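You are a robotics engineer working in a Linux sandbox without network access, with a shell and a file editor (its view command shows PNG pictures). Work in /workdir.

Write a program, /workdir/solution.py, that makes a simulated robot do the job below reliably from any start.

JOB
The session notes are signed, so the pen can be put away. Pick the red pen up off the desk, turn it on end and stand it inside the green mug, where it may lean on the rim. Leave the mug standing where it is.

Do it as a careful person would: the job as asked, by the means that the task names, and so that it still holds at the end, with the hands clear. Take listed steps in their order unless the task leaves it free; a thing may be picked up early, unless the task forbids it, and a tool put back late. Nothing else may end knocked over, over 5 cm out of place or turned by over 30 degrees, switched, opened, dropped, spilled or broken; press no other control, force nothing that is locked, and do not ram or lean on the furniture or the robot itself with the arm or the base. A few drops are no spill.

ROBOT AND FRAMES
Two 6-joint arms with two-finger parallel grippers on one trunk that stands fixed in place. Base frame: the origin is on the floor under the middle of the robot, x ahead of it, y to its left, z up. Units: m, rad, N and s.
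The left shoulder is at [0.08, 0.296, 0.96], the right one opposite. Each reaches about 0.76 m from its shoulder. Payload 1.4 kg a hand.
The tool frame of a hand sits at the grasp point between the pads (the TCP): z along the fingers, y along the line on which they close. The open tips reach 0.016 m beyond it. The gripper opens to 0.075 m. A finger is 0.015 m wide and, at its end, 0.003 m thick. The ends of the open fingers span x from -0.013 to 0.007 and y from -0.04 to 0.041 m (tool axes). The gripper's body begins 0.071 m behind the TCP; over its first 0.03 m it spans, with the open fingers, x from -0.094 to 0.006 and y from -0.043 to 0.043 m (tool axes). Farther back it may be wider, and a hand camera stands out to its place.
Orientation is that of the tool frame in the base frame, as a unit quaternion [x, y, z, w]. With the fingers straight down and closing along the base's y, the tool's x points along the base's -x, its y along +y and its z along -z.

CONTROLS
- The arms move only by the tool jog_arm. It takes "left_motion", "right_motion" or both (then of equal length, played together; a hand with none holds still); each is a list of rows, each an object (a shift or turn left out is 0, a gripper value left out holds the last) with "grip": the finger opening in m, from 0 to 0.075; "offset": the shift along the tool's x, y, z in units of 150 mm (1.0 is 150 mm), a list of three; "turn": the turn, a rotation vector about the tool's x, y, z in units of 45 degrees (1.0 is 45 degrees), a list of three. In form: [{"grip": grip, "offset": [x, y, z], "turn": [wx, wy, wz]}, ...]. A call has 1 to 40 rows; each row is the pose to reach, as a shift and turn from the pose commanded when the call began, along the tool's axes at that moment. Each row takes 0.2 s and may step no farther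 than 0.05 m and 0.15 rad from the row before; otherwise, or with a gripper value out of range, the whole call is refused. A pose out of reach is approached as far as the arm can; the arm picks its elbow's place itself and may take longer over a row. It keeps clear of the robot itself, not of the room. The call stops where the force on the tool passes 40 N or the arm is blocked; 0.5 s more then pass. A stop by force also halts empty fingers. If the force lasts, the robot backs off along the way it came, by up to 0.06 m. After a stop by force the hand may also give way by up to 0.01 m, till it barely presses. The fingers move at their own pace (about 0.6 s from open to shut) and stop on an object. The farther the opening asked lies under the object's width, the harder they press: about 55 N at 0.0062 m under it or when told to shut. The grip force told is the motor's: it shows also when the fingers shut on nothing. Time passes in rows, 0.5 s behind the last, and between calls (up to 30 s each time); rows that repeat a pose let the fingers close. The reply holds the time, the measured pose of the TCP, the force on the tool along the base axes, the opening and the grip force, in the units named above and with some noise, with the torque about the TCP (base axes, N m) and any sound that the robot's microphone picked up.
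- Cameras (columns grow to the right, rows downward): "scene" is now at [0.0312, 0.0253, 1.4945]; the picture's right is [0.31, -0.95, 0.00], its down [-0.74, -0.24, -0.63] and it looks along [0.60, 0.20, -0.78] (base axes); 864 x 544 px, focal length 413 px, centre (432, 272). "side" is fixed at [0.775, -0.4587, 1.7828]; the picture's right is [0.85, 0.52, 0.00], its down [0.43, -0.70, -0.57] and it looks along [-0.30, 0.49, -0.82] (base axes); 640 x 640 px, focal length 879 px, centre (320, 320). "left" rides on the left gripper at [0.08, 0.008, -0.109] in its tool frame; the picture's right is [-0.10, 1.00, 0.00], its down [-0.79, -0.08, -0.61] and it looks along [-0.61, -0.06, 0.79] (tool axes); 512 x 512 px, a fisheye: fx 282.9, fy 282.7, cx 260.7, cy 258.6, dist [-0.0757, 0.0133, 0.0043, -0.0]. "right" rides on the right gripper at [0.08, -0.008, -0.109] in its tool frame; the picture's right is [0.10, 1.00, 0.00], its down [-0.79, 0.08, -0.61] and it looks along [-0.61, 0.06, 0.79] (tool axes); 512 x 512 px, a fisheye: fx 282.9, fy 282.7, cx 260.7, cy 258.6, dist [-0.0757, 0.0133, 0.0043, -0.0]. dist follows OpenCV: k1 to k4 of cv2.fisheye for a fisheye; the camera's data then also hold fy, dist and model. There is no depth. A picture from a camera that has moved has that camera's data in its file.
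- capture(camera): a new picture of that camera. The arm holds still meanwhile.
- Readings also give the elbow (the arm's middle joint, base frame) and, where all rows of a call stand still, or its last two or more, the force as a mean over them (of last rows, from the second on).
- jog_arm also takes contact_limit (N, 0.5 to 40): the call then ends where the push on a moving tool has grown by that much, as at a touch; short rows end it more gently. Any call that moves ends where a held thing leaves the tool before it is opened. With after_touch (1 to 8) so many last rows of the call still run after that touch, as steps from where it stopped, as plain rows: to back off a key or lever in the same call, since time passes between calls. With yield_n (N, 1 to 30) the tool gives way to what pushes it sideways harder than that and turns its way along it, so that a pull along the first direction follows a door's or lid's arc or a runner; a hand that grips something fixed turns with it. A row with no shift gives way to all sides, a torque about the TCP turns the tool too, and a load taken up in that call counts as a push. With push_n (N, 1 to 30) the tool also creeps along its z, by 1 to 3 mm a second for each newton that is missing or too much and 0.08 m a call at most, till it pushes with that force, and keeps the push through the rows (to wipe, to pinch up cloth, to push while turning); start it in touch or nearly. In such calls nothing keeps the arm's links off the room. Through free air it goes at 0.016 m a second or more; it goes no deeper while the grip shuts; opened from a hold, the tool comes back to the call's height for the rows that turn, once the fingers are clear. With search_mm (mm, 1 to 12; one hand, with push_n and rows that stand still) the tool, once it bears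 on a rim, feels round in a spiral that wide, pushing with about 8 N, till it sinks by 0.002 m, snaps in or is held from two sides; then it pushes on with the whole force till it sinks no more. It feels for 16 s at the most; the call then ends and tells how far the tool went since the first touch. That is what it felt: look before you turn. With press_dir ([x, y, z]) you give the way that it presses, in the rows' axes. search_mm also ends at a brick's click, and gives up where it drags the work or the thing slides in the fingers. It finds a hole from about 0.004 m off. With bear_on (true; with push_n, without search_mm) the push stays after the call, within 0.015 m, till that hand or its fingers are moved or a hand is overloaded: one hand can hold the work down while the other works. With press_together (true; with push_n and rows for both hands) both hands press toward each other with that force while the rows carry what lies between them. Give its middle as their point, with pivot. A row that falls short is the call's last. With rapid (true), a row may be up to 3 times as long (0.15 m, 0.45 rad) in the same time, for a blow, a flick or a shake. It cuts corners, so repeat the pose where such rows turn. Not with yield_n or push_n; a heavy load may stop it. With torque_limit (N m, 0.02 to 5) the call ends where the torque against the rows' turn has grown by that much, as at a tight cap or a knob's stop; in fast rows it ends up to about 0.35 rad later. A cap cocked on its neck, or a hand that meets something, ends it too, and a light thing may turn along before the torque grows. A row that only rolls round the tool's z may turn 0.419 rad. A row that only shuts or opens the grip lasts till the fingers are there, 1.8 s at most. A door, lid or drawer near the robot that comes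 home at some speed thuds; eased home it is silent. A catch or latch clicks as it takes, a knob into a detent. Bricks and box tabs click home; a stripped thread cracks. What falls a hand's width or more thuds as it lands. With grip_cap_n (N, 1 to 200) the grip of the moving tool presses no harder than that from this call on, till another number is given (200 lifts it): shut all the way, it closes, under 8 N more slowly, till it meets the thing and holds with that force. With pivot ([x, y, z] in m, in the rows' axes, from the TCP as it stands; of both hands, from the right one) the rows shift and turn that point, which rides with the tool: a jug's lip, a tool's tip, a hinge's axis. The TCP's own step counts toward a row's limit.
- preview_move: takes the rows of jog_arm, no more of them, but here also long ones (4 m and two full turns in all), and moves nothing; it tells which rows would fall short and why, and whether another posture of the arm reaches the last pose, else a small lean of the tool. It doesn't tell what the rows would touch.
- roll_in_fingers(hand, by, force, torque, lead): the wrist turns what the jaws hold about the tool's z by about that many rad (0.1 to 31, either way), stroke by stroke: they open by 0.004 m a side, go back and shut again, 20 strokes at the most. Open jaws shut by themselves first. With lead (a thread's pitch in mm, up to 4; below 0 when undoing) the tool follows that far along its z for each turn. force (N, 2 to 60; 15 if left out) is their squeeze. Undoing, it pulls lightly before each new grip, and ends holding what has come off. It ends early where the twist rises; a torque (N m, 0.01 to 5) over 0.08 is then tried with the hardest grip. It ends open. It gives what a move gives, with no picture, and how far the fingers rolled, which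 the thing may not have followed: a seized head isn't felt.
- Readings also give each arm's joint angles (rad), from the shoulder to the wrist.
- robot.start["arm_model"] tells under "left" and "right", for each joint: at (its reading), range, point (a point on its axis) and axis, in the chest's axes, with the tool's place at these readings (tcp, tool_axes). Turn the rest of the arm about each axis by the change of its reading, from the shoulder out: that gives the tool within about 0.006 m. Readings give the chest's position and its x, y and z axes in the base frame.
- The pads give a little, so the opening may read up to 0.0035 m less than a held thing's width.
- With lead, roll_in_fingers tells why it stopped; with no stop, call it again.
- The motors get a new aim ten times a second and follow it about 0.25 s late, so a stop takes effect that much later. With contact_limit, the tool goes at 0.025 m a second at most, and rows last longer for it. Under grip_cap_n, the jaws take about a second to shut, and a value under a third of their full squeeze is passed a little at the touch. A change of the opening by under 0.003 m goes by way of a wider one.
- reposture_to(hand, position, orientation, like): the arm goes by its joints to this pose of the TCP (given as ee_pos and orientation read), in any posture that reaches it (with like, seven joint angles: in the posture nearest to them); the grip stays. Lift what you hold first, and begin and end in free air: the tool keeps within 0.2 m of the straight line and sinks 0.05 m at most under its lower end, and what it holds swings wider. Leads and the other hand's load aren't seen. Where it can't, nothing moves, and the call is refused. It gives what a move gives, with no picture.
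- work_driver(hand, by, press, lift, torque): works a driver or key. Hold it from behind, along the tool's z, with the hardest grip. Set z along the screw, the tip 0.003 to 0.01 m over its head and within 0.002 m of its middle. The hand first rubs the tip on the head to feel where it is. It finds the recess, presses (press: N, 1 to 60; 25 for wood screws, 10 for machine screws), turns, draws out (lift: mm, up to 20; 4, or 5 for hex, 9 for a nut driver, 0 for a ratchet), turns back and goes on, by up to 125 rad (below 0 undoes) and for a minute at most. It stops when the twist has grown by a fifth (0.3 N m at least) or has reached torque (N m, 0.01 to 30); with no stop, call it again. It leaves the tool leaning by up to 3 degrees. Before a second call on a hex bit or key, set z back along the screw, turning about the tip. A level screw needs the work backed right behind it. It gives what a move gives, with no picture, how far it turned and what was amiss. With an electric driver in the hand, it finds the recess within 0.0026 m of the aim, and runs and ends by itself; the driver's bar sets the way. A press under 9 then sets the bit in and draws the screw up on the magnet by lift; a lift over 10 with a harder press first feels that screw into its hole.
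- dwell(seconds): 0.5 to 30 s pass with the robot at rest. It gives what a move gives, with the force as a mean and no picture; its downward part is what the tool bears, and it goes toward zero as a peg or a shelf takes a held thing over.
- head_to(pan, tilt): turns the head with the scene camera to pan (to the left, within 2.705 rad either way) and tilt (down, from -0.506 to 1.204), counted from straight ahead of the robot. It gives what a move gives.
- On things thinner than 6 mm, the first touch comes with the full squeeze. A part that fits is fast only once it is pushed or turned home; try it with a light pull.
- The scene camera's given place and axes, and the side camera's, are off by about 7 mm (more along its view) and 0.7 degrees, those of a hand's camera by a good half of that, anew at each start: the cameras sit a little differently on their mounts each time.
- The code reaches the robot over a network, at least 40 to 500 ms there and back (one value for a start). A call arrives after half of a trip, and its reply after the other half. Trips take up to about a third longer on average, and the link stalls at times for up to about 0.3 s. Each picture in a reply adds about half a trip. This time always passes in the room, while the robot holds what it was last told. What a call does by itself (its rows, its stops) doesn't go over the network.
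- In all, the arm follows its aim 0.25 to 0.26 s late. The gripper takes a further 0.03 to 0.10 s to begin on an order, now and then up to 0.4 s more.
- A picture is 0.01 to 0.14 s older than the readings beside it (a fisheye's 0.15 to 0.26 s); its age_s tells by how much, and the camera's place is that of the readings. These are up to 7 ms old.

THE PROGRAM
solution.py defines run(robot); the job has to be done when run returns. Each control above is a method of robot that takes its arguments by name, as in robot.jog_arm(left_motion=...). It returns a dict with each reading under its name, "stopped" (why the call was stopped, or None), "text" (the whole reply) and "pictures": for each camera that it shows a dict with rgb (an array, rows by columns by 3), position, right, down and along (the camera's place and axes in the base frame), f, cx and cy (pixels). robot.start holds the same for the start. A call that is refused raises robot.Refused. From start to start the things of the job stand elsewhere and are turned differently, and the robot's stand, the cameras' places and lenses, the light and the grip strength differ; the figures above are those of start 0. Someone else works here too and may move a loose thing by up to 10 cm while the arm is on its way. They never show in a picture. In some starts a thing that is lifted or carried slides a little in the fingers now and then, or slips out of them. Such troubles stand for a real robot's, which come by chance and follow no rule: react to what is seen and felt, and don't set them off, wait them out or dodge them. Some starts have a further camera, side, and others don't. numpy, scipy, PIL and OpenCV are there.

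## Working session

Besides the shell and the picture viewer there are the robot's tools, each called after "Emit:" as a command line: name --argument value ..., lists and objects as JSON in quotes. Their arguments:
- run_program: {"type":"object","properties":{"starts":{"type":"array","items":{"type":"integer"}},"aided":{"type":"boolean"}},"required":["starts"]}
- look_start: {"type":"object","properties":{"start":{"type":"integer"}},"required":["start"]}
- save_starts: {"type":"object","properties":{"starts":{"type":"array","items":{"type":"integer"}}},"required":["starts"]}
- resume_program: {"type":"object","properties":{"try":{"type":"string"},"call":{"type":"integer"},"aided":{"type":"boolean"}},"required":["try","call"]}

Start 0 reads:
t: 0.0
left_ee_pos: [0.3184, 0.235, 0.9581]
left_orientation: [0.0, 1.0, 0.002, 0.002]
left_contact_force: [-0.4, 1.0, 0.3]
left_torque: [0.02, 0.02, 0.01]
left_grip_width: 0.075
left_finger_force: 0.0
left_joint angles: [0.213, 0.141, 0.0, 1.761, 1.237, 1.574, 0.215]
left_elbow: [0.116, 0.2881, 1.221]
right_ee_pos: [0.2693, -0.0491, 1.0006]
right_orientation: [-0.002, 1.0, -0.002, 0.003]
right_contact_force: [-0.2, 0.2, -1.0]
right_torque: [0.0, 0.01, 0.02]
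right_grip_width: 0.075
right_finger_force: 0.0
right_joint angles: [0.784, 0.332, 0.0, 1.354, 1.456, 1.578, 0.78]
right_elbow: [0.1351, -0.2252, 1.21]
chest position: [-0.0, -0.0001, 0.9601]
chest axes: [[1.0, 0.0, 0.0], [0.0, 1.0, 0.0], [0.0, 0.0, 1.0]]
head pan, tilt: [0.318, 0.89]
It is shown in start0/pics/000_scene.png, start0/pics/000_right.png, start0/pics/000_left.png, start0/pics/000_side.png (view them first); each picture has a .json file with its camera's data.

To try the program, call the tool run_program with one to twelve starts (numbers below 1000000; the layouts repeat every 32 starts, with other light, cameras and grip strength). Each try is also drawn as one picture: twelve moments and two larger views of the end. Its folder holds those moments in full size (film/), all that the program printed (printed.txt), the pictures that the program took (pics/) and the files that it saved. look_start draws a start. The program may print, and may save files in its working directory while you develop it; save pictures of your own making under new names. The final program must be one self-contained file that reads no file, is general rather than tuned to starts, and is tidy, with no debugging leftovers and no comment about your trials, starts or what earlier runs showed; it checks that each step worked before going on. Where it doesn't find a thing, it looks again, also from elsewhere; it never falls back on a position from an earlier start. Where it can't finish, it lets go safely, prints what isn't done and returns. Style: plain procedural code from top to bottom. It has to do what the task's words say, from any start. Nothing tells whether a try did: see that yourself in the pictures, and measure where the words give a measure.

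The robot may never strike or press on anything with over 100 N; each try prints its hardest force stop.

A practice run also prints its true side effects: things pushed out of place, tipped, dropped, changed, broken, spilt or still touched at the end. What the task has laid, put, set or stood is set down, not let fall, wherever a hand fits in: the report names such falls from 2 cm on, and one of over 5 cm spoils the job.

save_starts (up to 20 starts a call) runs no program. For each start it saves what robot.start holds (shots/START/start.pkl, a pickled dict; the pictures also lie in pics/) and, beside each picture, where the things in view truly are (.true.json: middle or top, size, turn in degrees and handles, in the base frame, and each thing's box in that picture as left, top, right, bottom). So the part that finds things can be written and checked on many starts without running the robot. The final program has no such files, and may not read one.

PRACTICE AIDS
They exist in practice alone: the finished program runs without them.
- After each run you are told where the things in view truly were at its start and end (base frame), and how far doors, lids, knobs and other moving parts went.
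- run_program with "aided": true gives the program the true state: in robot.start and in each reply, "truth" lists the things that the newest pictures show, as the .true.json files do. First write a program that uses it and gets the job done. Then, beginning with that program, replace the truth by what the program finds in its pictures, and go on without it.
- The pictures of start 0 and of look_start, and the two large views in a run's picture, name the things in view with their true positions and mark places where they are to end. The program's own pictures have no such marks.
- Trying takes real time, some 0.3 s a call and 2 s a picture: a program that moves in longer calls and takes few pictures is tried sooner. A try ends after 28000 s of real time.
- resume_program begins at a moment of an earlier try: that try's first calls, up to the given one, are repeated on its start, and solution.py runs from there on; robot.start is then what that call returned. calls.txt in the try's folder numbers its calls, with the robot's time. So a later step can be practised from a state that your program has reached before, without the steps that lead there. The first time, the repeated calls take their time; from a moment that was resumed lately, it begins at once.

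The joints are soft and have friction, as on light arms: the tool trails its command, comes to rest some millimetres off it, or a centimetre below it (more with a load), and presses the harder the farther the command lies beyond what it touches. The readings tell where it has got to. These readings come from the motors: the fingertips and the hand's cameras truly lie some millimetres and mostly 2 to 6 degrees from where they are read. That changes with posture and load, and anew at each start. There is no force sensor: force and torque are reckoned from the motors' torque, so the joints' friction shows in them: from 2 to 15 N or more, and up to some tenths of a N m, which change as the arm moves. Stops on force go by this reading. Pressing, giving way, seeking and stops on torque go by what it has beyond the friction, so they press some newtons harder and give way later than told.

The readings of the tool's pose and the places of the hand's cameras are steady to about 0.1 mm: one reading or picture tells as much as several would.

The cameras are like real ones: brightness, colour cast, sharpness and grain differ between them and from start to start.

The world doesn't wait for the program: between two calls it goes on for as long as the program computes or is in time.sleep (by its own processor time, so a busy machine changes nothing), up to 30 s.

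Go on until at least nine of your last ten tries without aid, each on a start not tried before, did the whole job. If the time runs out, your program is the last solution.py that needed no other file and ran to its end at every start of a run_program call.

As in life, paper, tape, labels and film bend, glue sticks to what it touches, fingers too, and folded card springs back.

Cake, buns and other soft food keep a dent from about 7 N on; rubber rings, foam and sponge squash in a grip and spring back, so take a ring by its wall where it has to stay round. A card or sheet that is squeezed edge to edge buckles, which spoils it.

```bash
cd /workdir; ls -laR . | head -50; cat start0/pics/*.json; nproc; free -g
```

```text
.:
total 16
drwxr-xr-x  4 agent agent 4096 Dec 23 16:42 .
drwxr-xr-x 22 root  root  4096 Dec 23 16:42 ..
drwxr-xr-x  2 agent agent 4096 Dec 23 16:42 pics
drwxr-xr-x  3 agent agent 4096 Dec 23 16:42 start0

./pics:
total 8
drwxr-xr-x 2 agent agent 4096 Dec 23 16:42 .
drwxr-xr-x 4 agent agent 4096 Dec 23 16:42 ..

./start0:
total 12
drwxr-xr-x 3 agent agent 4096 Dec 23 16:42 .
drwxr-xr-x 4 agent agent 4096 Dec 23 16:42 ..
drwxr-xr-x 2 agent agent 4096 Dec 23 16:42 pics

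./start0/pics:
total 2060
drwxr-xr-x 2 agent agent   4096 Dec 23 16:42 .
drwxr-xr-x 3 agent agent   4096 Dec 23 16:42 ..
-rw-r--r-- 1 agent agent    270 Jan  1  1970 000_left.json
-rw-r--r-- 1 agent agent 395915 Jan  1  1970 000_left.png
-rw-r--r-- 1 agent agent    274 Jan  1  1970 000_right.json
-rw-r--r-- 1 agent agent 360036 Jan  1  1970 000_right.png
-rw-r--r-- 1 agent agent    197 Jan  1  1970 000_scene.json
-rw-r--r-- 1 agent agent 745129 Jan  1  1970 000_scene.png
-rw-r--r-- 1 agent agent    193 Jan  1  1970 000_side.json
-rw-r--r-- 1 agent agent 580023 Jan  1  1970 000_side.png
{"position": [0.2371, 0.2431, 1.0679], "right": [0.0951, 0.9955, 0.005], "down": [0.785, -0.078, 0.6145], "along": [0.6122, -0.0545, -0.7889], "f": 282.9, "cx": 260.7, "cy": 258.6, "fy": 282.7, "dist": [-0.0757, 0.0133, 0.0043, -0.0], "model": "fisheye", "age_s": 0.225}{"position": [0.1898, -0.0566, 1.1103], "right": [-0.1022, 0.9947, -0.0019], "down": [0.7829, 0.0816, 0.6168], "along": [0.6137, 0.0615, -0.7871], "f": 282.9, "cx": 260.7, "cy": 258.6, "fy": 282.7, "dist": [-0.0757, 0.0133, 0.0043, -0.0], "model": "fisheye", "age_s": 0.222}{"position": [0.0312, 0.0253, 1.4945], "right": [0.3116, -0.9502, 0.0], "down": [-0.7382, -0.242, -0.6296], "along": [0.5983, 0.1962, -0.7769], "f": 413.4, "cx": 432.0, "cy": 272.0, "age_s": 0.048}{"position": [0.775, -0.4587, 1.7828], "right": [0.8535, 0.5211, 0.0], "down": [0.4281, -0.7013, -0.57], "along": [-0.297, 0.4865, -0.8216], "f": 879.2, "cx": 320.0, "cy": 320.0, "age_s": 0.05}2
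               total        used        free      shared  buff/cache   available
Mem:               3           0           3           0           0           3
Swap:              0           0           0
```

View /workdir/start0/pics/000_scene.png

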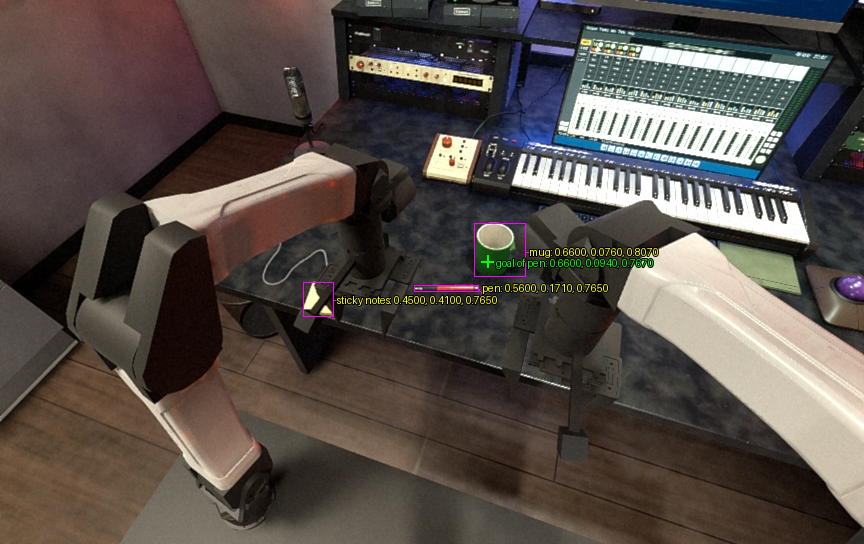

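View /workdir/start0/pics/000_right.png

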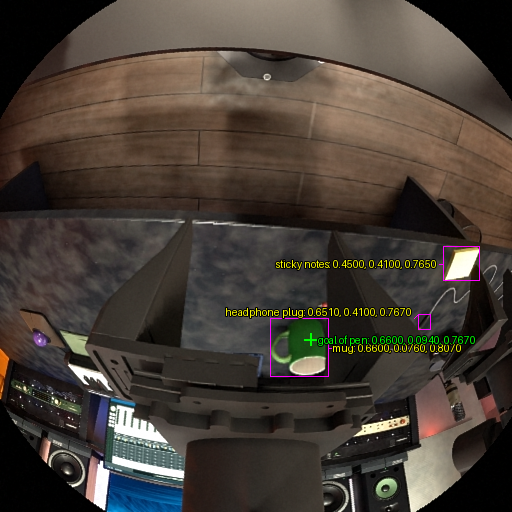

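View /workdir/start0/pics/000_left.png

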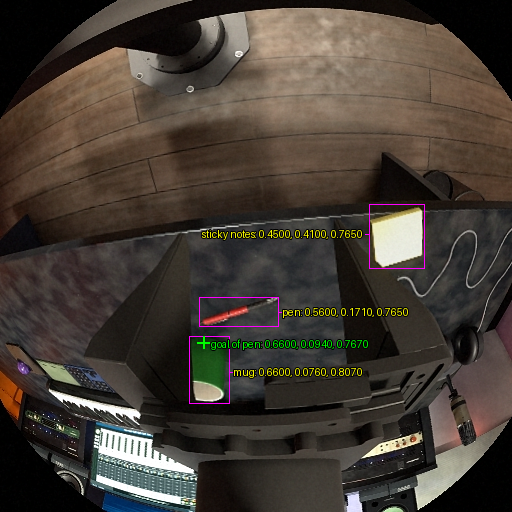

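View /workdir/start0/pics/000_side.png

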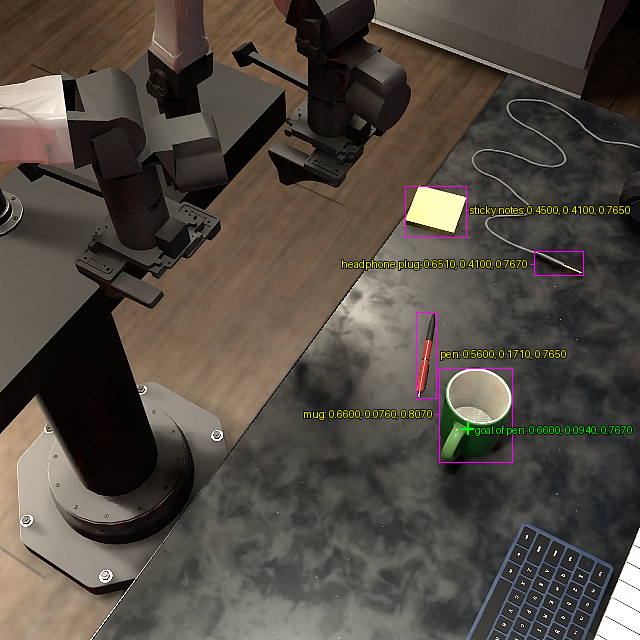

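Emit:
save_starts --starts '[0,1,2,3,4,5,6,7,8,9,10,11,12,13,14,15,16,17,18,19]'

```text
shots/0: start.pkl, pics/000_scene.true.json, pics/000_right.true.json, pics/000_left.true.json, pics/000_side.true.json
shots/1: start.pkl, pics/000_scene.true.json, pics/000_right.true.json, pics/000_left.true.json, pics/000_side.true.json
shots/2: start.pkl, pics/000_scene.true.json, pics/000_right.true.json, pics/000_left.true.json, pics/000_side.true.json
shots/3: start.pkl, pics/000_scene.true.json, pics/000_right.true.json, pics/000_left.true.json, pics/000_side.true.json
shots/4: start.pkl, pics/000_scene.true.json, pics/000_right.true.json, pics/000_left.true.json, pics/000_side.true.json
shots/5: start.pkl, pics/000_scene.true.json, pics/000_right.true.json, pics/000_left.true.json, pics/000_side.true.json
shots/6: start.pkl, pics/000_scene.true.json, pics/000_right.true.json, pics/000_left.true.json, pics/000_side.true.json
shots/7: start.pkl, pics/000_scene.true.json, pics/000_right.true.json, pics/000_left.true.json, pics/000_side.true.json
shots/8: start.pkl, pics/000_scene.true.json, pics/000_right.true.json, pics/000_left.true.json, pics/000_side.true.json
shots/9: start.pkl, pics/000_scene.true.json, pics/000_right.true.json, pics/000_left.true.json, pics/000_side.true.json
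shots/10: start.pkl, pics/000_scene.true.json, pics/000_right.true.json, pics/000_left.true.json, pics/000_side.true.json
shots/11: start.pkl, pics/000_scene.true.json, pics/000_right.true.json, pics/000_left.true.json, pics/000_side.true.json
shots/12: start.pkl, pics/000_scene.true.json, pics/000_right.true.json, pics/000_left.true.json, pics/000_side.true.json
shots/13: start.pkl, pics/000_scene.true.json, pics/000_right.true.json, pics/000_left.true.json, pics/000_side.true.json
shots/14: start.pkl, pics/000_scene.true.json, pics/000_right.true.json, pics/000_left.true.json, pics/000_side.true.json
shots/15: start.pkl, pics/000_scene.true.json, pics/000_right.true.json, pics/000_left.true.json, pics/000_side.true.json
shots/16: start.pkl, pics/000_scene.true.json, pics/000_right.true.json, pics/000_left.true.json, pics/000_side.true.json
shots/17: start.pkl, pics/000_scene.true.json, pics/000_right.true.json, pics/000_left.true.json, pics/000_side.true.json
shots/18: start.pkl, pics/000_scene.true.json, pics/000_right.true.json, pics/000_left.true.json, pics/000_side.true.json
shots/19: start.pkl, pics/000_scene.true.json, pics/000_right.true.json, pics/000_left.true.json, pics/000_side.true.json
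```

```bash
cd /workdir; ls shots/0 shots/0/pics; cat shots/0/pics/000_scene.true.json; echo; python3 -c "
import pickle,numpy as np
s=pickle.load(open('shots/0/start.pkl','rb'))
for k,v in s.items():
    if k=='pictures':
        for c,p in v.items(): print(c,{a:(b if a!='rgb' else b.shape) for a,b in p.items()})
    else: print(repr(k),repr(v))
"; python3 -c "import cv2,scipy,numpy,sys;print(cv2.__version__,scipy.__version__,numpy.__version__,sys.version)"; pip list 2>/dev/null
```

```text
shots/0:
pics
start.pkl

shots/0/pics:
000_left.json
000_left.png
000_left.true.json
000_right.json
000_right.png
000_right.true.json
000_scene.json
000_scene.png
000_scene.true.json
000_side.json
000_side.png
000_side.true.json
{"time_s": 0.0, "things": [{"name": "pen", "centre": [0.56, 0.171, 0.765], "size": [0.142, 0.012, 0.01], "yaw": 109.0, "tilt": 0, "foot_top_z": [0.76, 0.77], "box": [414, 285, 478, 291]}, {"name": "mug", "top": [0.66, 0.094, 0.767], "size": [0.051, 0.051], "yaw": -92.0}, {"name": "sticky notes", "centre": [0.45, 0.41, 0.765], "size": [0.076, 0.076, 0.01], "yaw": -78.0, "tilt": 0, "foot_top_z": [0.76, 0.77], "box": [303, 282, 333, 316]}, {"name": "mug", "centre": [0.66, 0.076, 0.807], "size": [0.116, 0.078, 0.095], "yaw": -92.0, "tilt": 0, "foot_top_z": [0.76, 0.855], "handles": [[0.658, 0.023, 0.815]], "box": [474, 223, 525, 276]}, {"name": "headphone plug", "centre": [0.651, 0.41, 0.767], "size": [0.014, 0.014, 0.075], "yaw": -90.0, "tilt": 90, "foot_top_z": [0.76, 0.774]}]}
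'stopped' None
'text' 't: 0.0\nleft_ee_pos: [0.3184, 0.235, 0.9581]\nleft_orientation: [0.0, 1.0, 0.002, 0.002]\nleft_contact_force: [-0.4, 1.0, 0.3]\nleft_torque: [0.02, 0.02, 0.01]\nleft_grip_width: 0.075\nleft_finger_force: 0.0\nleft_joint angles: [0.213, 0.141, 0.0, 1.761, 1.237, 1.574, 0.215]\nleft_elbow: [0.116, 0.2881, 1.221]\nright_ee_pos: [0.2693, -0.0491, 1.0006]\nright_orientation: [-0.002, 1.0, -0.002, 0.003]\nright_contact_force: [-0.2, 0.2, -1.0]\nright_torque: [0.0, 0.01, 0.02]\nright_grip_width: 0.075\nright_finger_force: 0.0\nright_joint angles: [0.784, 0.332, 0.0, 1.354, 1.456, 1.578, 0.78]\nright_elbow: [0.1351, -0.2252, 1.21]\nchest position: [-0.0, -0.0001, 0.9601]\nchest axes: [[1.0, 0.0, 0.0], [0.0, 1.0, 0.0], [0.0, 0.0, 1.0]]\nhead pan, tilt: [0.318, 0.89]'
't' 0.0
'left_ee_pos' [0.3184, 0.235, 0.9581]
'left_orientation' [0.0, 1.0, 0.002, 0.002]
'left_contact_force' [-0.4, 1.0, 0.3]
'left_torque' [0.02, 0.02, 0.01]
'left_grip_width' 0.075
'left_finger_force' 0.0
'left_joint angles' [0.213, 0.141, 0.0, 1.761, 1.237, 1.574, 0.215]
'left_elbow' [0.116, 0.2881, 1.221]
'right_ee_pos' [0.2693, -0.0491, 1.0006]
'right_orientation' [-0.002, 1.0, -0.002, 0.003]
'right_contact_force' [-0.2, 0.2, -1.0]
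'right_torque' [0.0, 0.01, 0.02]
'right_grip_width' 0.075
'right_finger_force' 0.0
'right_joint angles' [0.784, 0.332, 0.0, 1.354, 1.456, 1.578, 0.78]
'right_elbow' [0.1351, -0.2252, 1.21]
'chest position' [-0.0, -0.0001, 0.9601]
'chest axes' [[1.0, 0.0, 0.0], [0.0, 1.0, 0.0], [0.0, 0.0, 1.0]]
'head pan, tilt' [0.318, 0.89]
scene {'position': array([0.0312, 0.0253, 1.4945]), 'right': array([ 0.3116, -0.9502,  0.    ]), 'down': array([-0.7382, -0.242 , -0.6296]), 'along': array([ 0.5983,  0.1962, -0.7769]), 'f': 413.4, 'cx': 432.0, 'cy': 272.0, 'age_s': 0.048, 'rgb': (544, 864, 3)}
right {'position': array([ 0.1898, -0.0566,  1.1103]), 'right': array([-0.1022,  0.9947, -0.0019]), 'down': array([0.7829, 0.0816, 0.6168]), 'along': array([ 0.6137,  0.0615, -0.7871]), 'f': 282.9, 'cx': 260.7, 'cy': 258.6, 'fy': 282.7, 'dist': array([-0.0757,  0.0133,  0.0043, -0.    ]), 'model': 'fisheye', 'age_s': 0.222, 'rgb': (512, 512, 3)}
left {'position': array([0.2371, 0.2431, 1.0679]), 'right': array([0.0951, 0.9955, 0.005 ]), 'down': array([ 0.785 , -0.078 ,  0.6145]), 'along': array([ 0.6122, -0.0545, -0.7889]), 'f': 282.9, 'cx': 260.7, 'cy': 258.6, 'fy': 282.7, 'dist': array([-0.0757,  0.0133,  0.0043, -0.    ]), 'model': 'fisheye', 'age_s': 0.225, 'rgb': (512, 512, 3)}
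side {'position': array([ 0.775 , -0.4587,  1.7828]), 'right': array([0.8535, 0.5211, 0.    ]), 'down': array([ 0.4281, -0.7013, -0.57  ]), 'along': array([-0.297 ,  0.4865, -0.8216]), 'f': 879.2, 'cx': 320.0, 'cy': 320.0, 'age_s': 0.05, 'rgb': (640, 640, 3)}
'arm_model' {'left': {'at': [0.21363, 0.1419, 0.0, 1.76051, 1.23674, 1.57429, 0.21433], 'range': [[-2.58309, 3.01942], [-1.53589, 2.05949], [0.0, 0.0], [0.03491, 3.05433], [-1.53589, 1.53589], [0.03491, 3.10669], [-2.05949, 2.05949]], 'point': [[0.06, 0.3, -0.0409], [0.0795, 0.2957, 0.0], [0.0795, 0.2957, 0.0], [0.116, 0.2878, 0.2613], [0.3615, 0.2346, 0.2383], [0.4003, 0.2262, 0.1644], [0.3618, 0.2347, 0.129]], 'axis': [[0.0, 0.0, -1.0], [0.212, 0.9773, 0.0], [0.0, 0.0, 0.0], [0.212, 0.9773, 0.0], [0.212, 0.9773, 0.0], [0.9773, -0.212, 0.0024], [-0.0031, -0.0029, 1.0]], 'slides': [False, False, False, False, False, False, False], 'tcp': [0.3182, 0.235, -0.0021], 'tool_axes': [[-1.0, -0.0008, -0.0031], [-0.0008, 1.0, 0.0029], [0.0031, 0.0029, -1.0]]}, 'right': {'at': [0.78365, 0.33109, 0.0, 1.35385, 1.45473, 1.5769, 0.78069], 'range': [[-2.58309, 3.01942], [-1.53589, 2.05949], [0.0, 0.0], [0.03491, 3.05433], [-1.53589, 1.53589], [0.03491, 3.10669], [-2.05949, 2.05949]], 'point': [[0.06, -0.3, -0.0409], [0.0741, -0.2859, 0.0], [0.0741, -0.2859, 0.0], [0.1349, -0.2253, 0.2497], [0.3122, -0.0486, 0.2814], [0.3403, -0.0207, 0.2075], [0.3125, -0.0487, 0.1721]], 'axis': [[0.0, 0.0, 1.0], [-0.7059, 0.7083, 0.0], [0.0, 0.0, 0.0], [-0.7059, 0.7083, 0.0], [-0.7059, 0.7083, 0.0], [-0.7083, -0.7059, -0.0019], [0.0057, -0.003, -1.0]], 'slides': [False, False, False, False, False, False, False], 'tcp': [0.2692, -0.0492, 0.0408], 'tool_axes': [[-1.0, -0.003, -0.0057], [-0.003, 1.0, -0.003], [0.0057, -0.003, -1.0]]}}
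4.12.0 1.16.1 2.3.5 3.13.15 (main, Aug  5 2026, 12:25:43) [GCC 15.3.0]
```

Emit:
save_starts --starts '[20,21,22,23,24,25,26,27,28,29,30,31]'

```text
shots/20: start.pkl, pics/000_scene.true.json, pics/000_right.true.json, pics/000_left.true.json, pics/000_side.true.json
shots/21: start.pkl, pics/000_scene.true.json, pics/000_right.true.json, pics/000_left.true.json, pics/000_side.true.json
shots/22: start.pkl, pics/000_scene.true.json, pics/000_right.true.json, pics/000_left.true.json, pics/000_side.true.json
shots/23: start.pkl, pics/000_scene.true.json, pics/000_right.true.json, pics/000_left.true.json, pics/000_side.true.json
shots/24: start.pkl, pics/000_scene.true.json, pics/000_right.true.json, pics/000_left.true.json, pics/000_side.true.json
shots/25: start.pkl, pics/000_scene.true.json, pics/000_right.true.json, pics/000_left.true.json, pics/000_side.true.json
shots/26: start.pkl, pics/000_scene.true.json, pics/000_right.true.json, pics/000_left.true.json, pics/000_side.true.json
shots/27: start.pkl, pics/000_scene.true.json, pics/000_right.true.json, pics/000_left.true.json, pics/000_side.true.json
shots/28: start.pkl, pics/000_scene.true.json, pics/000_right.true.json, pics/000_left.true.json, pics/000_side.true.json
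shots/29: start.pkl, pics/000_scene.true.json, pics/000_right.true.json, pics/000_left.true.json, pics/000_side.true.json
shots/30: start.pkl, pics/000_scene.true.json, pics/000_right.true.json, pics/000_left.true.json, pics/000_side.true.json
shots/31: start.pkl, pics/000_scene.true.json, pics/000_right.true.json, pics/000_left.true.json, pics/000_side.true.json
```

```bash
cd /workdir; cat > summ.py <<'E'
import pickle,json,glob,numpy as np
for i in range(32):
    s=pickle.load(open(f'shots/{i}/start.pkl','rb'))
    th={}
    for f in glob.glob(f'shots/{i}/pics/*.true.json'):
        for t in json.load(open(f))['things']:
            th[t['name']+('_top' if 'top' in t else '')]=t
    p=th.get('pen');m=th.get('mug');mt=th.get('mug_top')
    print(i,'pen',p and (p['centre'],p['yaw'],p['size']),'mug',mt and (mt['top'],mt['size'][0]),m and (m['yaw'],m['size'],m['foot_top_z']), [k for k in th if k not in('pen','mug','mug_top')])
    print('     L',s['left_ee_pos'],'R',s['right_ee_pos'],s['chest position'],s['head pan, tilt'],list(s['pictures']),round(s['pictures']['scene']['f']),round(s['pictures']['left']['f']))
E
python3 summ.py
python3 -c "
import cv2,numpy as np
for k in range(2):
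    ims=[cv2.resize(cv2.imread(f'shots/{i}/pics/000_scene.png'),(480,302),interpolation=cv2.INTER_AREA) for i in range(16*k,16*k+16)]
    cv2.imwrite(f'pics/m{k}.png',np.vstack([np.hstack(ims[j*4:j*4+4]) for j in range(4)]))
"
```

```text
0 pen ([0.56, 0.171, 0.765], 109.0, [0.142, 0.012, 0.01]) mug ([0.66, 0.094, 0.767], 0.051) (-92.0, [0.116, 0.078, 0.095], [0.76, 0.855]) ['sticky notes', 'headphone plug']
     L [0.3184, 0.235, 0.9581] R [0.2693, -0.0491, 1.0006] [-0.0, -0.0001, 0.9601] [0.318, 0.89] ['scene', 'right', 'left', 'side'] 413 283
1 pen ([0.494, -0.125, 0.765], -93.0, [0.142, 0.012, 0.01]) mug ([0.61, -0.258, 0.767], 0.051) (-105.0, [0.116, 0.078, 0.095], [0.76, 0.855]) ['sticky notes']
     L [0.2686, 0.0452, 0.9938] R [0.2871, -0.2674, 0.9823] [0.0001, -0.0, 0.96] [-0.04, 0.831] ['scene', 'right', 'left', 'side'] 342 283
2 pen ([0.488, 0.025, 0.765], -100.0, [0.142, 0.012, 0.01]) mug ([0.616, -0.12, 0.767], 0.051) (5.0, [0.116, 0.078, 0.095], [0.76, 0.855]) ['sticky notes']
     L [0.2534, 0.1066, 1.0202] R [0.285, -0.1693, 1.0118] [-0.0001, -0.0002, 0.9599] [-0.316, 0.916] ['scene', 'right', 'left', 'side'] 444 283
3 pen ([0.492, 0.099, 0.765], -86.0, [0.142, 0.012, 0.01]) mug ([0.617, -0.022, 0.767], 0.051) (25.0, [0.116, 0.078, 0.095], [0.76, 0.855]) ['sticky notes', 'headphone lead', 'headphone plug']
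     L [0.2502, 0.4767, 0.9961] R [0.3099, -0.1199, 0.9583] [0.0001, 0.0001, 0.9601] [0.127, 0.925] ['scene', 'right', 'left', 'side'] 429 283
4 pen ([0.399, -0.041, 0.765], -51.0, [0.142, 0.012, 0.01]) mug None (4.0, [0.116, 0.078, 0.095], [0.76, 0.855]) ['sticky notes']
     L [0.2627, 0.0678, 0.9975] R [0.2796, -0.1827, 1.0182] [-0.0, 0.0002, 0.9602] [0.168, 0.976] ['scene', 'right', 'left', 'side'] 435 283
5 pen ([0.5, 0.176, 0.765], 3.0, [0.142, 0.012, 0.01]) mug ([0.619, -0.168, 0.767], 0.051) (72.0, [0.116, 0.078, 0.095], [0.76, 0.855]) ['sticky notes', 'headphone lead', 'headphone plug']
     L [0.2624, 0.4632, 0.9577] R [0.2988, -0.1478, 0.9795] [0.0, -0.0001, 0.9601] [-0.072, 0.799] ['scene', 'right', 'left', 'side'] 324 283
6 pen ([0.574, 0.105, 0.765], -66.0, [0.142, 0.012, 0.01]) mug ([0.483, -0.093, 0.767], 0.051) (-169.0, [0.116, 0.078, 0.095], [0.76, 0.855]) ['sticky notes']
     L [0.2987, 0.1518, 1.0207] R [0.3497, -0.1817, 0.9586] [-0.0001, -0.0001, 0.9601] [0.187, 0.902] ['scene', 'right', 'left', 'side'] 362 283
7 pen ([0.539, 0.172, 0.765], 21.0, [0.142, 0.012, 0.01]) mug ([0.643, -0.112, 0.767], 0.051) (125.0, [0.116, 0.078, 0.095], [0.76, 0.855]) ['sticky notes', 'headphone lead']
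     L [0.2549, 0.474, 1.0005] R [0.3025, -0.1408, 0.9586] [-0.0001, -0.0001, 0.9598] [0.171, 1.101] ['scene', 'right', 'left', 'side'] 334 283
8 pen ([0.515, 0.119, 0.765], -17.0, [0.142, 0.012, 0.01]) mug ([0.524, -0.134, 0.767], 0.051) (-128.0, [0.116, 0.078, 0.095], [0.76, 0.855]) ['sticky notes', 'headphone lead', 'headphone plug']
     L [0.2648, 0.4605, 0.9568] R [0.306, -0.1327, 0.9588] [-0.0001, 0.0001, 0.96] [-0.368, 0.976] ['scene', 'right', 'left', 'side'] 354 283
9 pen ([0.425, 0.158, 0.765], 93.0, [0.142, 0.012, 0.01]) mug None (173.0, [0.116, 0.078, 0.095], [0.76, 0.855]) ['sticky notes', 'headphone plug']
     L [0.356, 0.1692, 0.9592] R [0.3167, -0.0998, 0.9816] [-0.0, -0.0, 0.9598] [0.218, 1.162] ['scene', 'right', 'left', 'side'] 361 283
10 pen ([0.416, 0.128, 0.765], 39.0, [0.142, 0.012, 0.01]) mug ([0.617, 0.078, 0.767], 0.051) (-103.0, [0.116, 0.078, 0.095], [0.76, 0.855]) ['sticky notes', 'headphone plug', 'headphone lead']
     L [0.3693, 0.2996, 0.9579] R [0.2669, -0.0573, 1.004] [0.0002, 0.0001, 0.96] [-0.227, 1.012] ['scene', 'right', 'left', 'side'] 370 283
11 pen ([0.484, -0.034, 0.765], 72.0, [0.142, 0.012, 0.01]) mug None (-155.0, [0.116, 0.078, 0.095], [0.76, 0.855]) ['sticky notes']
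     L [0.2638, 0.069, 1.011] R [0.3352, -0.2076, 0.9583] [-0.0001, 0.0001, 0.9601] [-0.403, 1.114] ['scene', 'right', 'left', 'side'] 437 283
12 pen ([0.543, 0.191, 0.765], 41.0, [0.142, 0.012, 0.01]) mug ([0.478, -0.074, 0.767], 0.051) (139.0, [0.116, 0.078, 0.095], [0.76, 0.855]) ['sticky notes', 'headphone lead']
     L [0.2428, 0.4841, 1.0002] R [0.2586, -0.0848, 1.0033] [0.0001, -0.0, 0.96] [-0.176, 0.929] ['scene', 'right', 'left', 'side'] 422 283
13 pen ([0.512, 0.156, 0.765], -130.0, [0.142, 0.012, 0.01]) mug ([0.652, -0.214, 0.767], 0.051) (-44.0, [0.116, 0.078, 0.095], [0.76, 0.855]) ['sticky notes', 'headphone lead', 'headphone plug']
     L [0.2714, 0.4544, 1.0038] R [0.3045, -0.1329, 0.9589] [0.0, -0.0002, 0.96] [0.304, 0.876] ['scene', 'right', 'left', 'side'] 325 283
14 pen ([0.493, 0.093, 0.765], -119.0, [0.142, 0.012, 0.01]) mug ([0.58, -0.135, 0.767], 0.051) (-86.0, [0.116, 0.078, 0.095], [0.76, 0.855]) ['sticky notes', 'headphone lead', 'headphone plug', 'space bar', 'second alt key', 'alt key']
     L [0.2673, 0.4541, 0.9881] R [0.3387, -0.1966, 0.9585] [-0.0002, -0.0001, 0.9601] [0.105, 0.99] ['scene', 'right', 'left', 'side'] 354 283
15 pen ([0.474, 0.021, 0.765], 74.0, [0.142, 0.012, 0.01]) mug ([0.61, 0.012, 0.767], 0.051) (-96.0, [0.116, 0.078, 0.095], [0.76, 0.855]) ['sticky notes']
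     L [0.2567, 0.0881, 1.0159] R [0.3127, -0.1143, 0.9588] [-0.0, 0.0002, 0.9599] [-0.04, 0.777] ['scene', 'right', 'left', 'side'] 364 283
16 pen ([0.5, 0.165, 0.765], 155.0, [0.142, 0.012, 0.01]) mug ([0.55, -0.004, 0.767], 0.051) (-31.0, [0.116, 0.078, 0.095], [0.76, 0.855]) ['headphone lead', 'sticky notes', 'headphone plug', 'wired headphones']
     L [0.2909, 0.5608, 0.9592] R [0.3154, -0.1073, 0.9588] [-0.0003, -0.0, 0.96] [-0.08, 1.1] ['scene', 'right', 'left', 'side'] 381 283
17 pen ([0.505, 0.034, 0.765], -7.0, [0.142, 0.012, 0.01]) mug ([0.659, -0.094, 0.767], 0.051) (-97.0, [0.116, 0.078, 0.095], [0.76, 0.855]) ['sticky notes', 'headphone lead', 'headphone plug']
     L [0.2695, 0.4511, 0.9947] R [0.2903, -0.165, 0.9793] [-0.0, 0.0, 0.96] [-0.56, 0.878] ['scene', 'right', 'left', 'side'] 335 283
18 pen ([0.559, 0.125, 0.765], 11.0, [0.142, 0.012, 0.01]) mug ([0.593, -0.035, 0.767], 0.051) (95.0, [0.116, 0.078, 0.095], [0.76, 0.855]) ['sticky notes', 'headphone plug', 'headphone lead']
     L [0.339, 0.2041, 0.9585] R [0.3242, -0.0829, 0.959] [-0.0, 0.0001, 0.9599] [0.19, 1.096] ['scene', 'right', 'left', 'side'] 392 283
19 pen ([0.453, 0.06, 0.765], 129.0, [0.142, 0.012, 0.01]) mug ([0.668, 0.055, 0.767], 0.051) (174.0, [0.116, 0.078, 0.095], [0.76, 0.855]) ['sticky notes', 'headphone plug', 'headphone lead']
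     L [0.3248, 0.2224, 0.9991] R [0.3195, -0.095, 0.9591] [0.0, 0.0001, 0.9601] [-0.213, 1.019] ['scene', 'right', 'left', 'side'] 416 283
20 pen ([0.468, 0.08, 0.765], 21.0, [0.142, 0.012, 0.01]) mug ([0.58, -0.22, 0.767], 0.051) (-60.0, [0.116, 0.078, 0.095], [0.76, 0.855]) ['sticky notes', 'headphone lead', 'headphone plug']
     L [0.2808, 0.435, 0.9574] R [0.3579, -0.1672, 0.9586] [-0.0, 0.0, 0.96] [0.227, 1.18] ['scene', 'right', 'left', 'side'] 336 283
21 pen ([0.491, 0.004, 0.765], -99.0, [0.142, 0.012, 0.01]) mug ([0.557, -0.166, 0.767], 0.051) (137.0, [0.116, 0.078, 0.095], [0.76, 0.855]) ['sticky notes']
     L [0.321, 0.0976, 0.9587] R [0.3188, -0.2305, 0.9868] [-0.0002, -0.0001, 0.9602] [-0.098, 1.031] ['scene', 'right', 'left', 'side'] 348 283
22 pen ([0.452, -0.122, 0.765], 56.0, [0.142, 0.012, 0.01]) mug ([0.59, -0.008, 0.767], 0.051) (-35.0, [0.116, 0.078, 0.095], [0.76, 0.855]) ['sticky notes']
     L [0.2603, 0.0815, 0.985] R [0.3349, -0.2101, 0.9879] [0.0, 0.0, 0.9599] [-0.152, 1.072] ['scene', 'right', 'left', 'side'] 412 283
23 pen ([0.531, 0.184, 0.765], 26.0, [0.142, 0.012, 0.01]) mug None (-170.0, [0.116, 0.078, 0.095], [0.76, 0.855]) ['sticky notes']
     L [0.3423, 0.1977, 0.9585] R [0.3199, -0.0916, 0.9583] [-0.0, 0.0001, 0.96] [-0.183, 1.018] ['scene', 'right', 'left', 'side'] 428 283
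24 pen ([0.623, -0.003, 0.765], 20.0, [0.142, 0.012, 0.01]) mug None (-26.0, [0.116, 0.078, 0.095], [0.76, 0.855]) ['sticky notes']
     L [0.315, 0.1015, 0.9584] R [0.3519, -0.1797, 0.9585] [-0.0, 0.0001, 0.96] [0.361, 1.162] ['scene', 'right', 'left', 'side'] 333 283
25 pen ([0.496, 0.026, 0.765], 4.0, [0.142, 0.012, 0.01]) mug ([0.44, -0.101, 0.767], 0.051) (-56.0, [0.116, 0.078, 0.095], [0.76, 0.855]) ['sticky notes', 'headphone plug', 'headphone lead', 'space bar']
     L [0.3066, 0.1285, 0.9588] R [0.3312, -0.2117, 0.9583] [0.0001, 0.0, 0.96] [-0.185, 0.794] ['scene', 'right', 'left', 'side'] 360 283
26 pen ([0.514, 0.034, 0.765], 37.0, [0.142, 0.012, 0.01]) mug None (175.0, [0.116, 0.078, 0.095], [0.76, 0.855]) ['sticky notes', 'headphone plug']
     L [0.3127, 0.113, 0.9591] R [0.356, -0.1684, 0.9579] [-0.0001, 0.0001, 0.9598] [-0.33, 0.916] ['scene', 'right', 'left', 'side'] 324 283
27 pen ([0.394, -0.048, 0.765], 97.0, [0.142, 0.012, 0.01]) mug None (68.0, [0.116, 0.078, 0.095], [0.76, 0.855]) ['sticky notes', 'space bar', 'second alt key', 'menu key']
     L [0.2661, 0.0571, 0.9589] R [0.3341, -0.2106, 0.9586] [-0.0, 0.0, 0.9601] [-0.604, 1.115] ['scene', 'right', 'left', 'side'] 438 283
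28 pen ([0.524, 0.155, 0.765], 30.0, [0.142, 0.012, 0.01]) mug ([0.615, -0.191, 0.767], 0.051) (-11.0, [0.116, 0.078, 0.095], [0.76, 0.855]) ['sticky notes', 'headphone lead', 'headphone plug']
     L [0.2689, 0.4581, 0.9573] R [0.3106, -0.1185, 0.9566] [-0.0001, -0.0001, 0.9599] [0.117, 1.114] ['scene', 'right', 'left', 'side'] 346 283
29 pen ([0.546, 0.012, 0.765], -160.0, [0.142, 0.012, 0.01]) mug ([0.634, -0.185, 0.767], 0.051) (-174.0, [0.116, 0.078, 0.095], [0.76, 0.855]) ['sticky notes', 'headphone lead', 'headphone plug']
     L [0.2838, 0.4314, 0.9605] R [0.3545, -0.1718, 0.9587] [-0.0, 0.0, 0.9601] [-0.23, 1.086] ['scene', 'right', 'left', 'side'] 356 283
30 pen ([0.524, 0.057, 0.765], -48.0, [0.142, 0.012, 0.01]) mug ([0.673, 0.036, 0.767], 0.051) (102.0, [0.116, 0.078, 0.095], [0.76, 0.855]) ['sticky notes']
     L [0.3043, 0.1347, 0.9805] R [0.3133, -0.112, 0.959] [0.0001, 0.0, 0.9601] [-0.129, 0.702] ['scene', 'right', 'left', 'side'] 335 283
31 pen ([0.607, 0.026, 0.765], -26.0, [0.142, 0.012, 0.01]) mug ([0.611, -0.113, 0.767], 0.051) (-179.0, [0.116, 0.078, 0.095], [0.76, 0.855]) ['sticky notes']
     L [0.3178, 0.106, 0.959] R [0.3052, -0.1321, 0.9584] [0.0001, -0.0001, 0.9599] [0.164, 0.939] ['scene', 'right', 'left', 'side'] 430 283
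```

View /workdir/pics/m0.png

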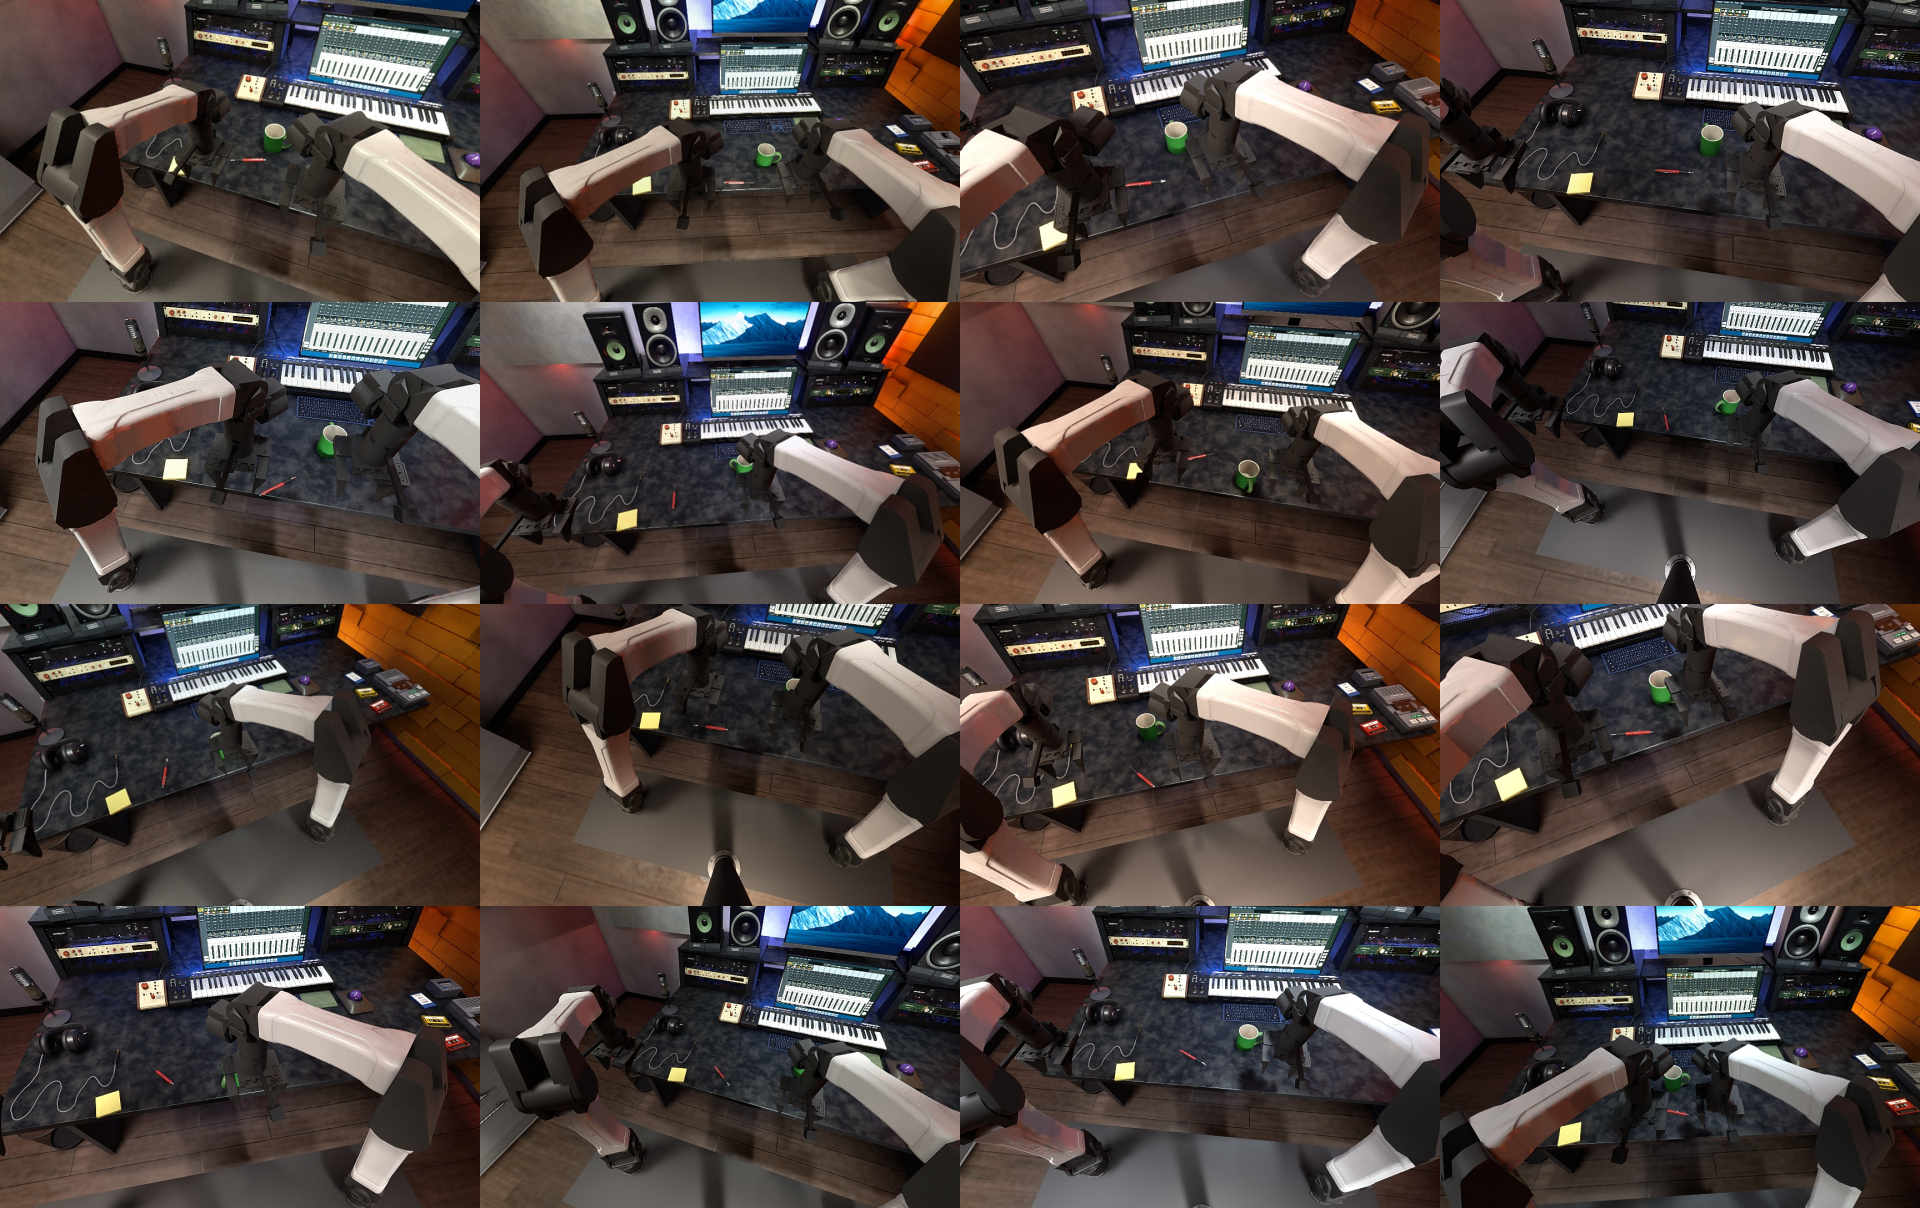

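```bash
cd /workdir; cat > kin.py <<'E'
import pickle,json,glob,numpy as np
from scipy.spatial.transform import Rotation as Rot
def truth(i):
    th={}
    for f in glob.glob(f'shots/{i}/pics/*.true.json'):
        for t in json.load(open(f))['things']:
            th[t['name']+('_top' if 'top' in t else '')]=t
    m=th['mug'];a=np.radians(m['yaw'])
    mug=np.array(m['centre'][:2])-0.019*np.array([np.cos(a),np.sin(a)])
    return np.array(th['pen']['centre']),np.radians(th['pen']['yaw']),mug,a
def fk(model,q):
    R=np.eye(3);t=np.zeros(3);pts=[]
    for k in range(7):
        ax=np.array(model['axis'][k]);p=np.array(model['point'][k])
        pts.append(R@p+t)
        if not ax.any(): continue
        Rk=Rot.from_rotvec(ax/np.linalg.norm(ax)*(q[k]-model['at'][k])).as_matrix()
        t=t+R@(p-Rk@p);R=R@Rk
    return R@np.array(model['tcp'])+t,R@np.array(model['tool_axes']).T,np.array(pts)
if __name__=='__main__':
    np.set_printoptions(precision=4,suppress=True)
    for i in (0,5):
      s=pickle.load(open(f'shots/{i}/start.pkl','rb'))
      for h in('left','right'):
        m=s['arm_model'][h]
        for q in ([0,0,0,np.pi/2,0,np.pi/2,0],[0,0,0,np.pi/2,np.pi/2,np.pi/2,0],[0,0,0,np.pi/2,np.pi/2,np.pi/2+.3,0],[0,0,0,np.pi/2,np.pi/2,np.pi/2,0.3]):
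            p,R,pts=fk(m,q);print(h,np.array(q),p,R.T.ravel());
            if q[4]==0:print(pts)
      break
E
python3 kin.py
```

```text
left [0.     0.     0.     1.5708 0.     1.5708 0.    ] [0.5652 0.3    0.28  ] [-0.     -0.0001 -1.     -0.      1.     -0.0001  1.      0.     -0.    ]
[[ 0.06    0.3    -0.0409]
 [ 0.08    0.2999  0.    ]
 [ 0.08    0.2999  0.    ]
 [ 0.08    0.2999  0.264 ]
 [ 0.325   0.3     0.324 ]
 [ 0.399   0.3     0.3635]
 [ 0.4343  0.3     0.324 ]]
left [0.     0.     0.     1.5708 1.5708 1.5708 0.    ] [0.281  0.3    0.0837] [-1.     -0.0001  0.     -0.0001  1.      0.     -0.     -0.     -1.    ]
left [0.     0.     0.     1.5708 1.5708 1.8708 0.    ] [0.281  0.3491 0.0911] [-1.     -0.0001  0.     -0.0001  0.9553  0.2955 -0.      0.2955 -0.9553]
left [0.     0.     0.     1.5708 1.5708 1.5708 0.3   ] [0.283  0.287  0.0837] [-0.9553 -0.2956  0.     -0.2956  0.9553  0.     -0.     -0.     -1.    ]
right [0.     0.     0.     1.5708 0.     1.5708 0.    ] [ 0.5654 -0.3     0.2799] [ 0.  0. -1. -0.  1. -0.  1.  0. -0.]
[[ 0.06   -0.3    -0.0409]
 [ 0.0799 -0.3     0.    ]
 [ 0.0799 -0.3     0.    ]
 [ 0.08   -0.3     0.264 ]
 [ 0.325  -0.2999  0.324 ]
 [ 0.399  -0.3     0.3635]
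 [ 0.4343 -0.3     0.324 ]]
right [0.     0.     0.     1.5708 1.5708 1.5708 0.    ] [ 0.2809 -0.3     0.0837] [-1.     -0.     -0.     -0.0001  1.     -0.     -0.     -0.     -1.    ]
right [0.     0.     0.     1.5708 1.5708 1.8708 0.    ] [ 0.2809 -0.3492  0.0911] [-1.     -0.     -0.     -0.0001  0.9553 -0.2955  0.     -0.2956 -0.9553]
right [0.     0.     0.     1.5708 1.5708 1.5708 0.3   ] [ 0.2829 -0.287   0.0837] [-0.9554  0.2955 -0.      0.2955  0.9554 -0.     -0.     -0.     -1.    ]
```

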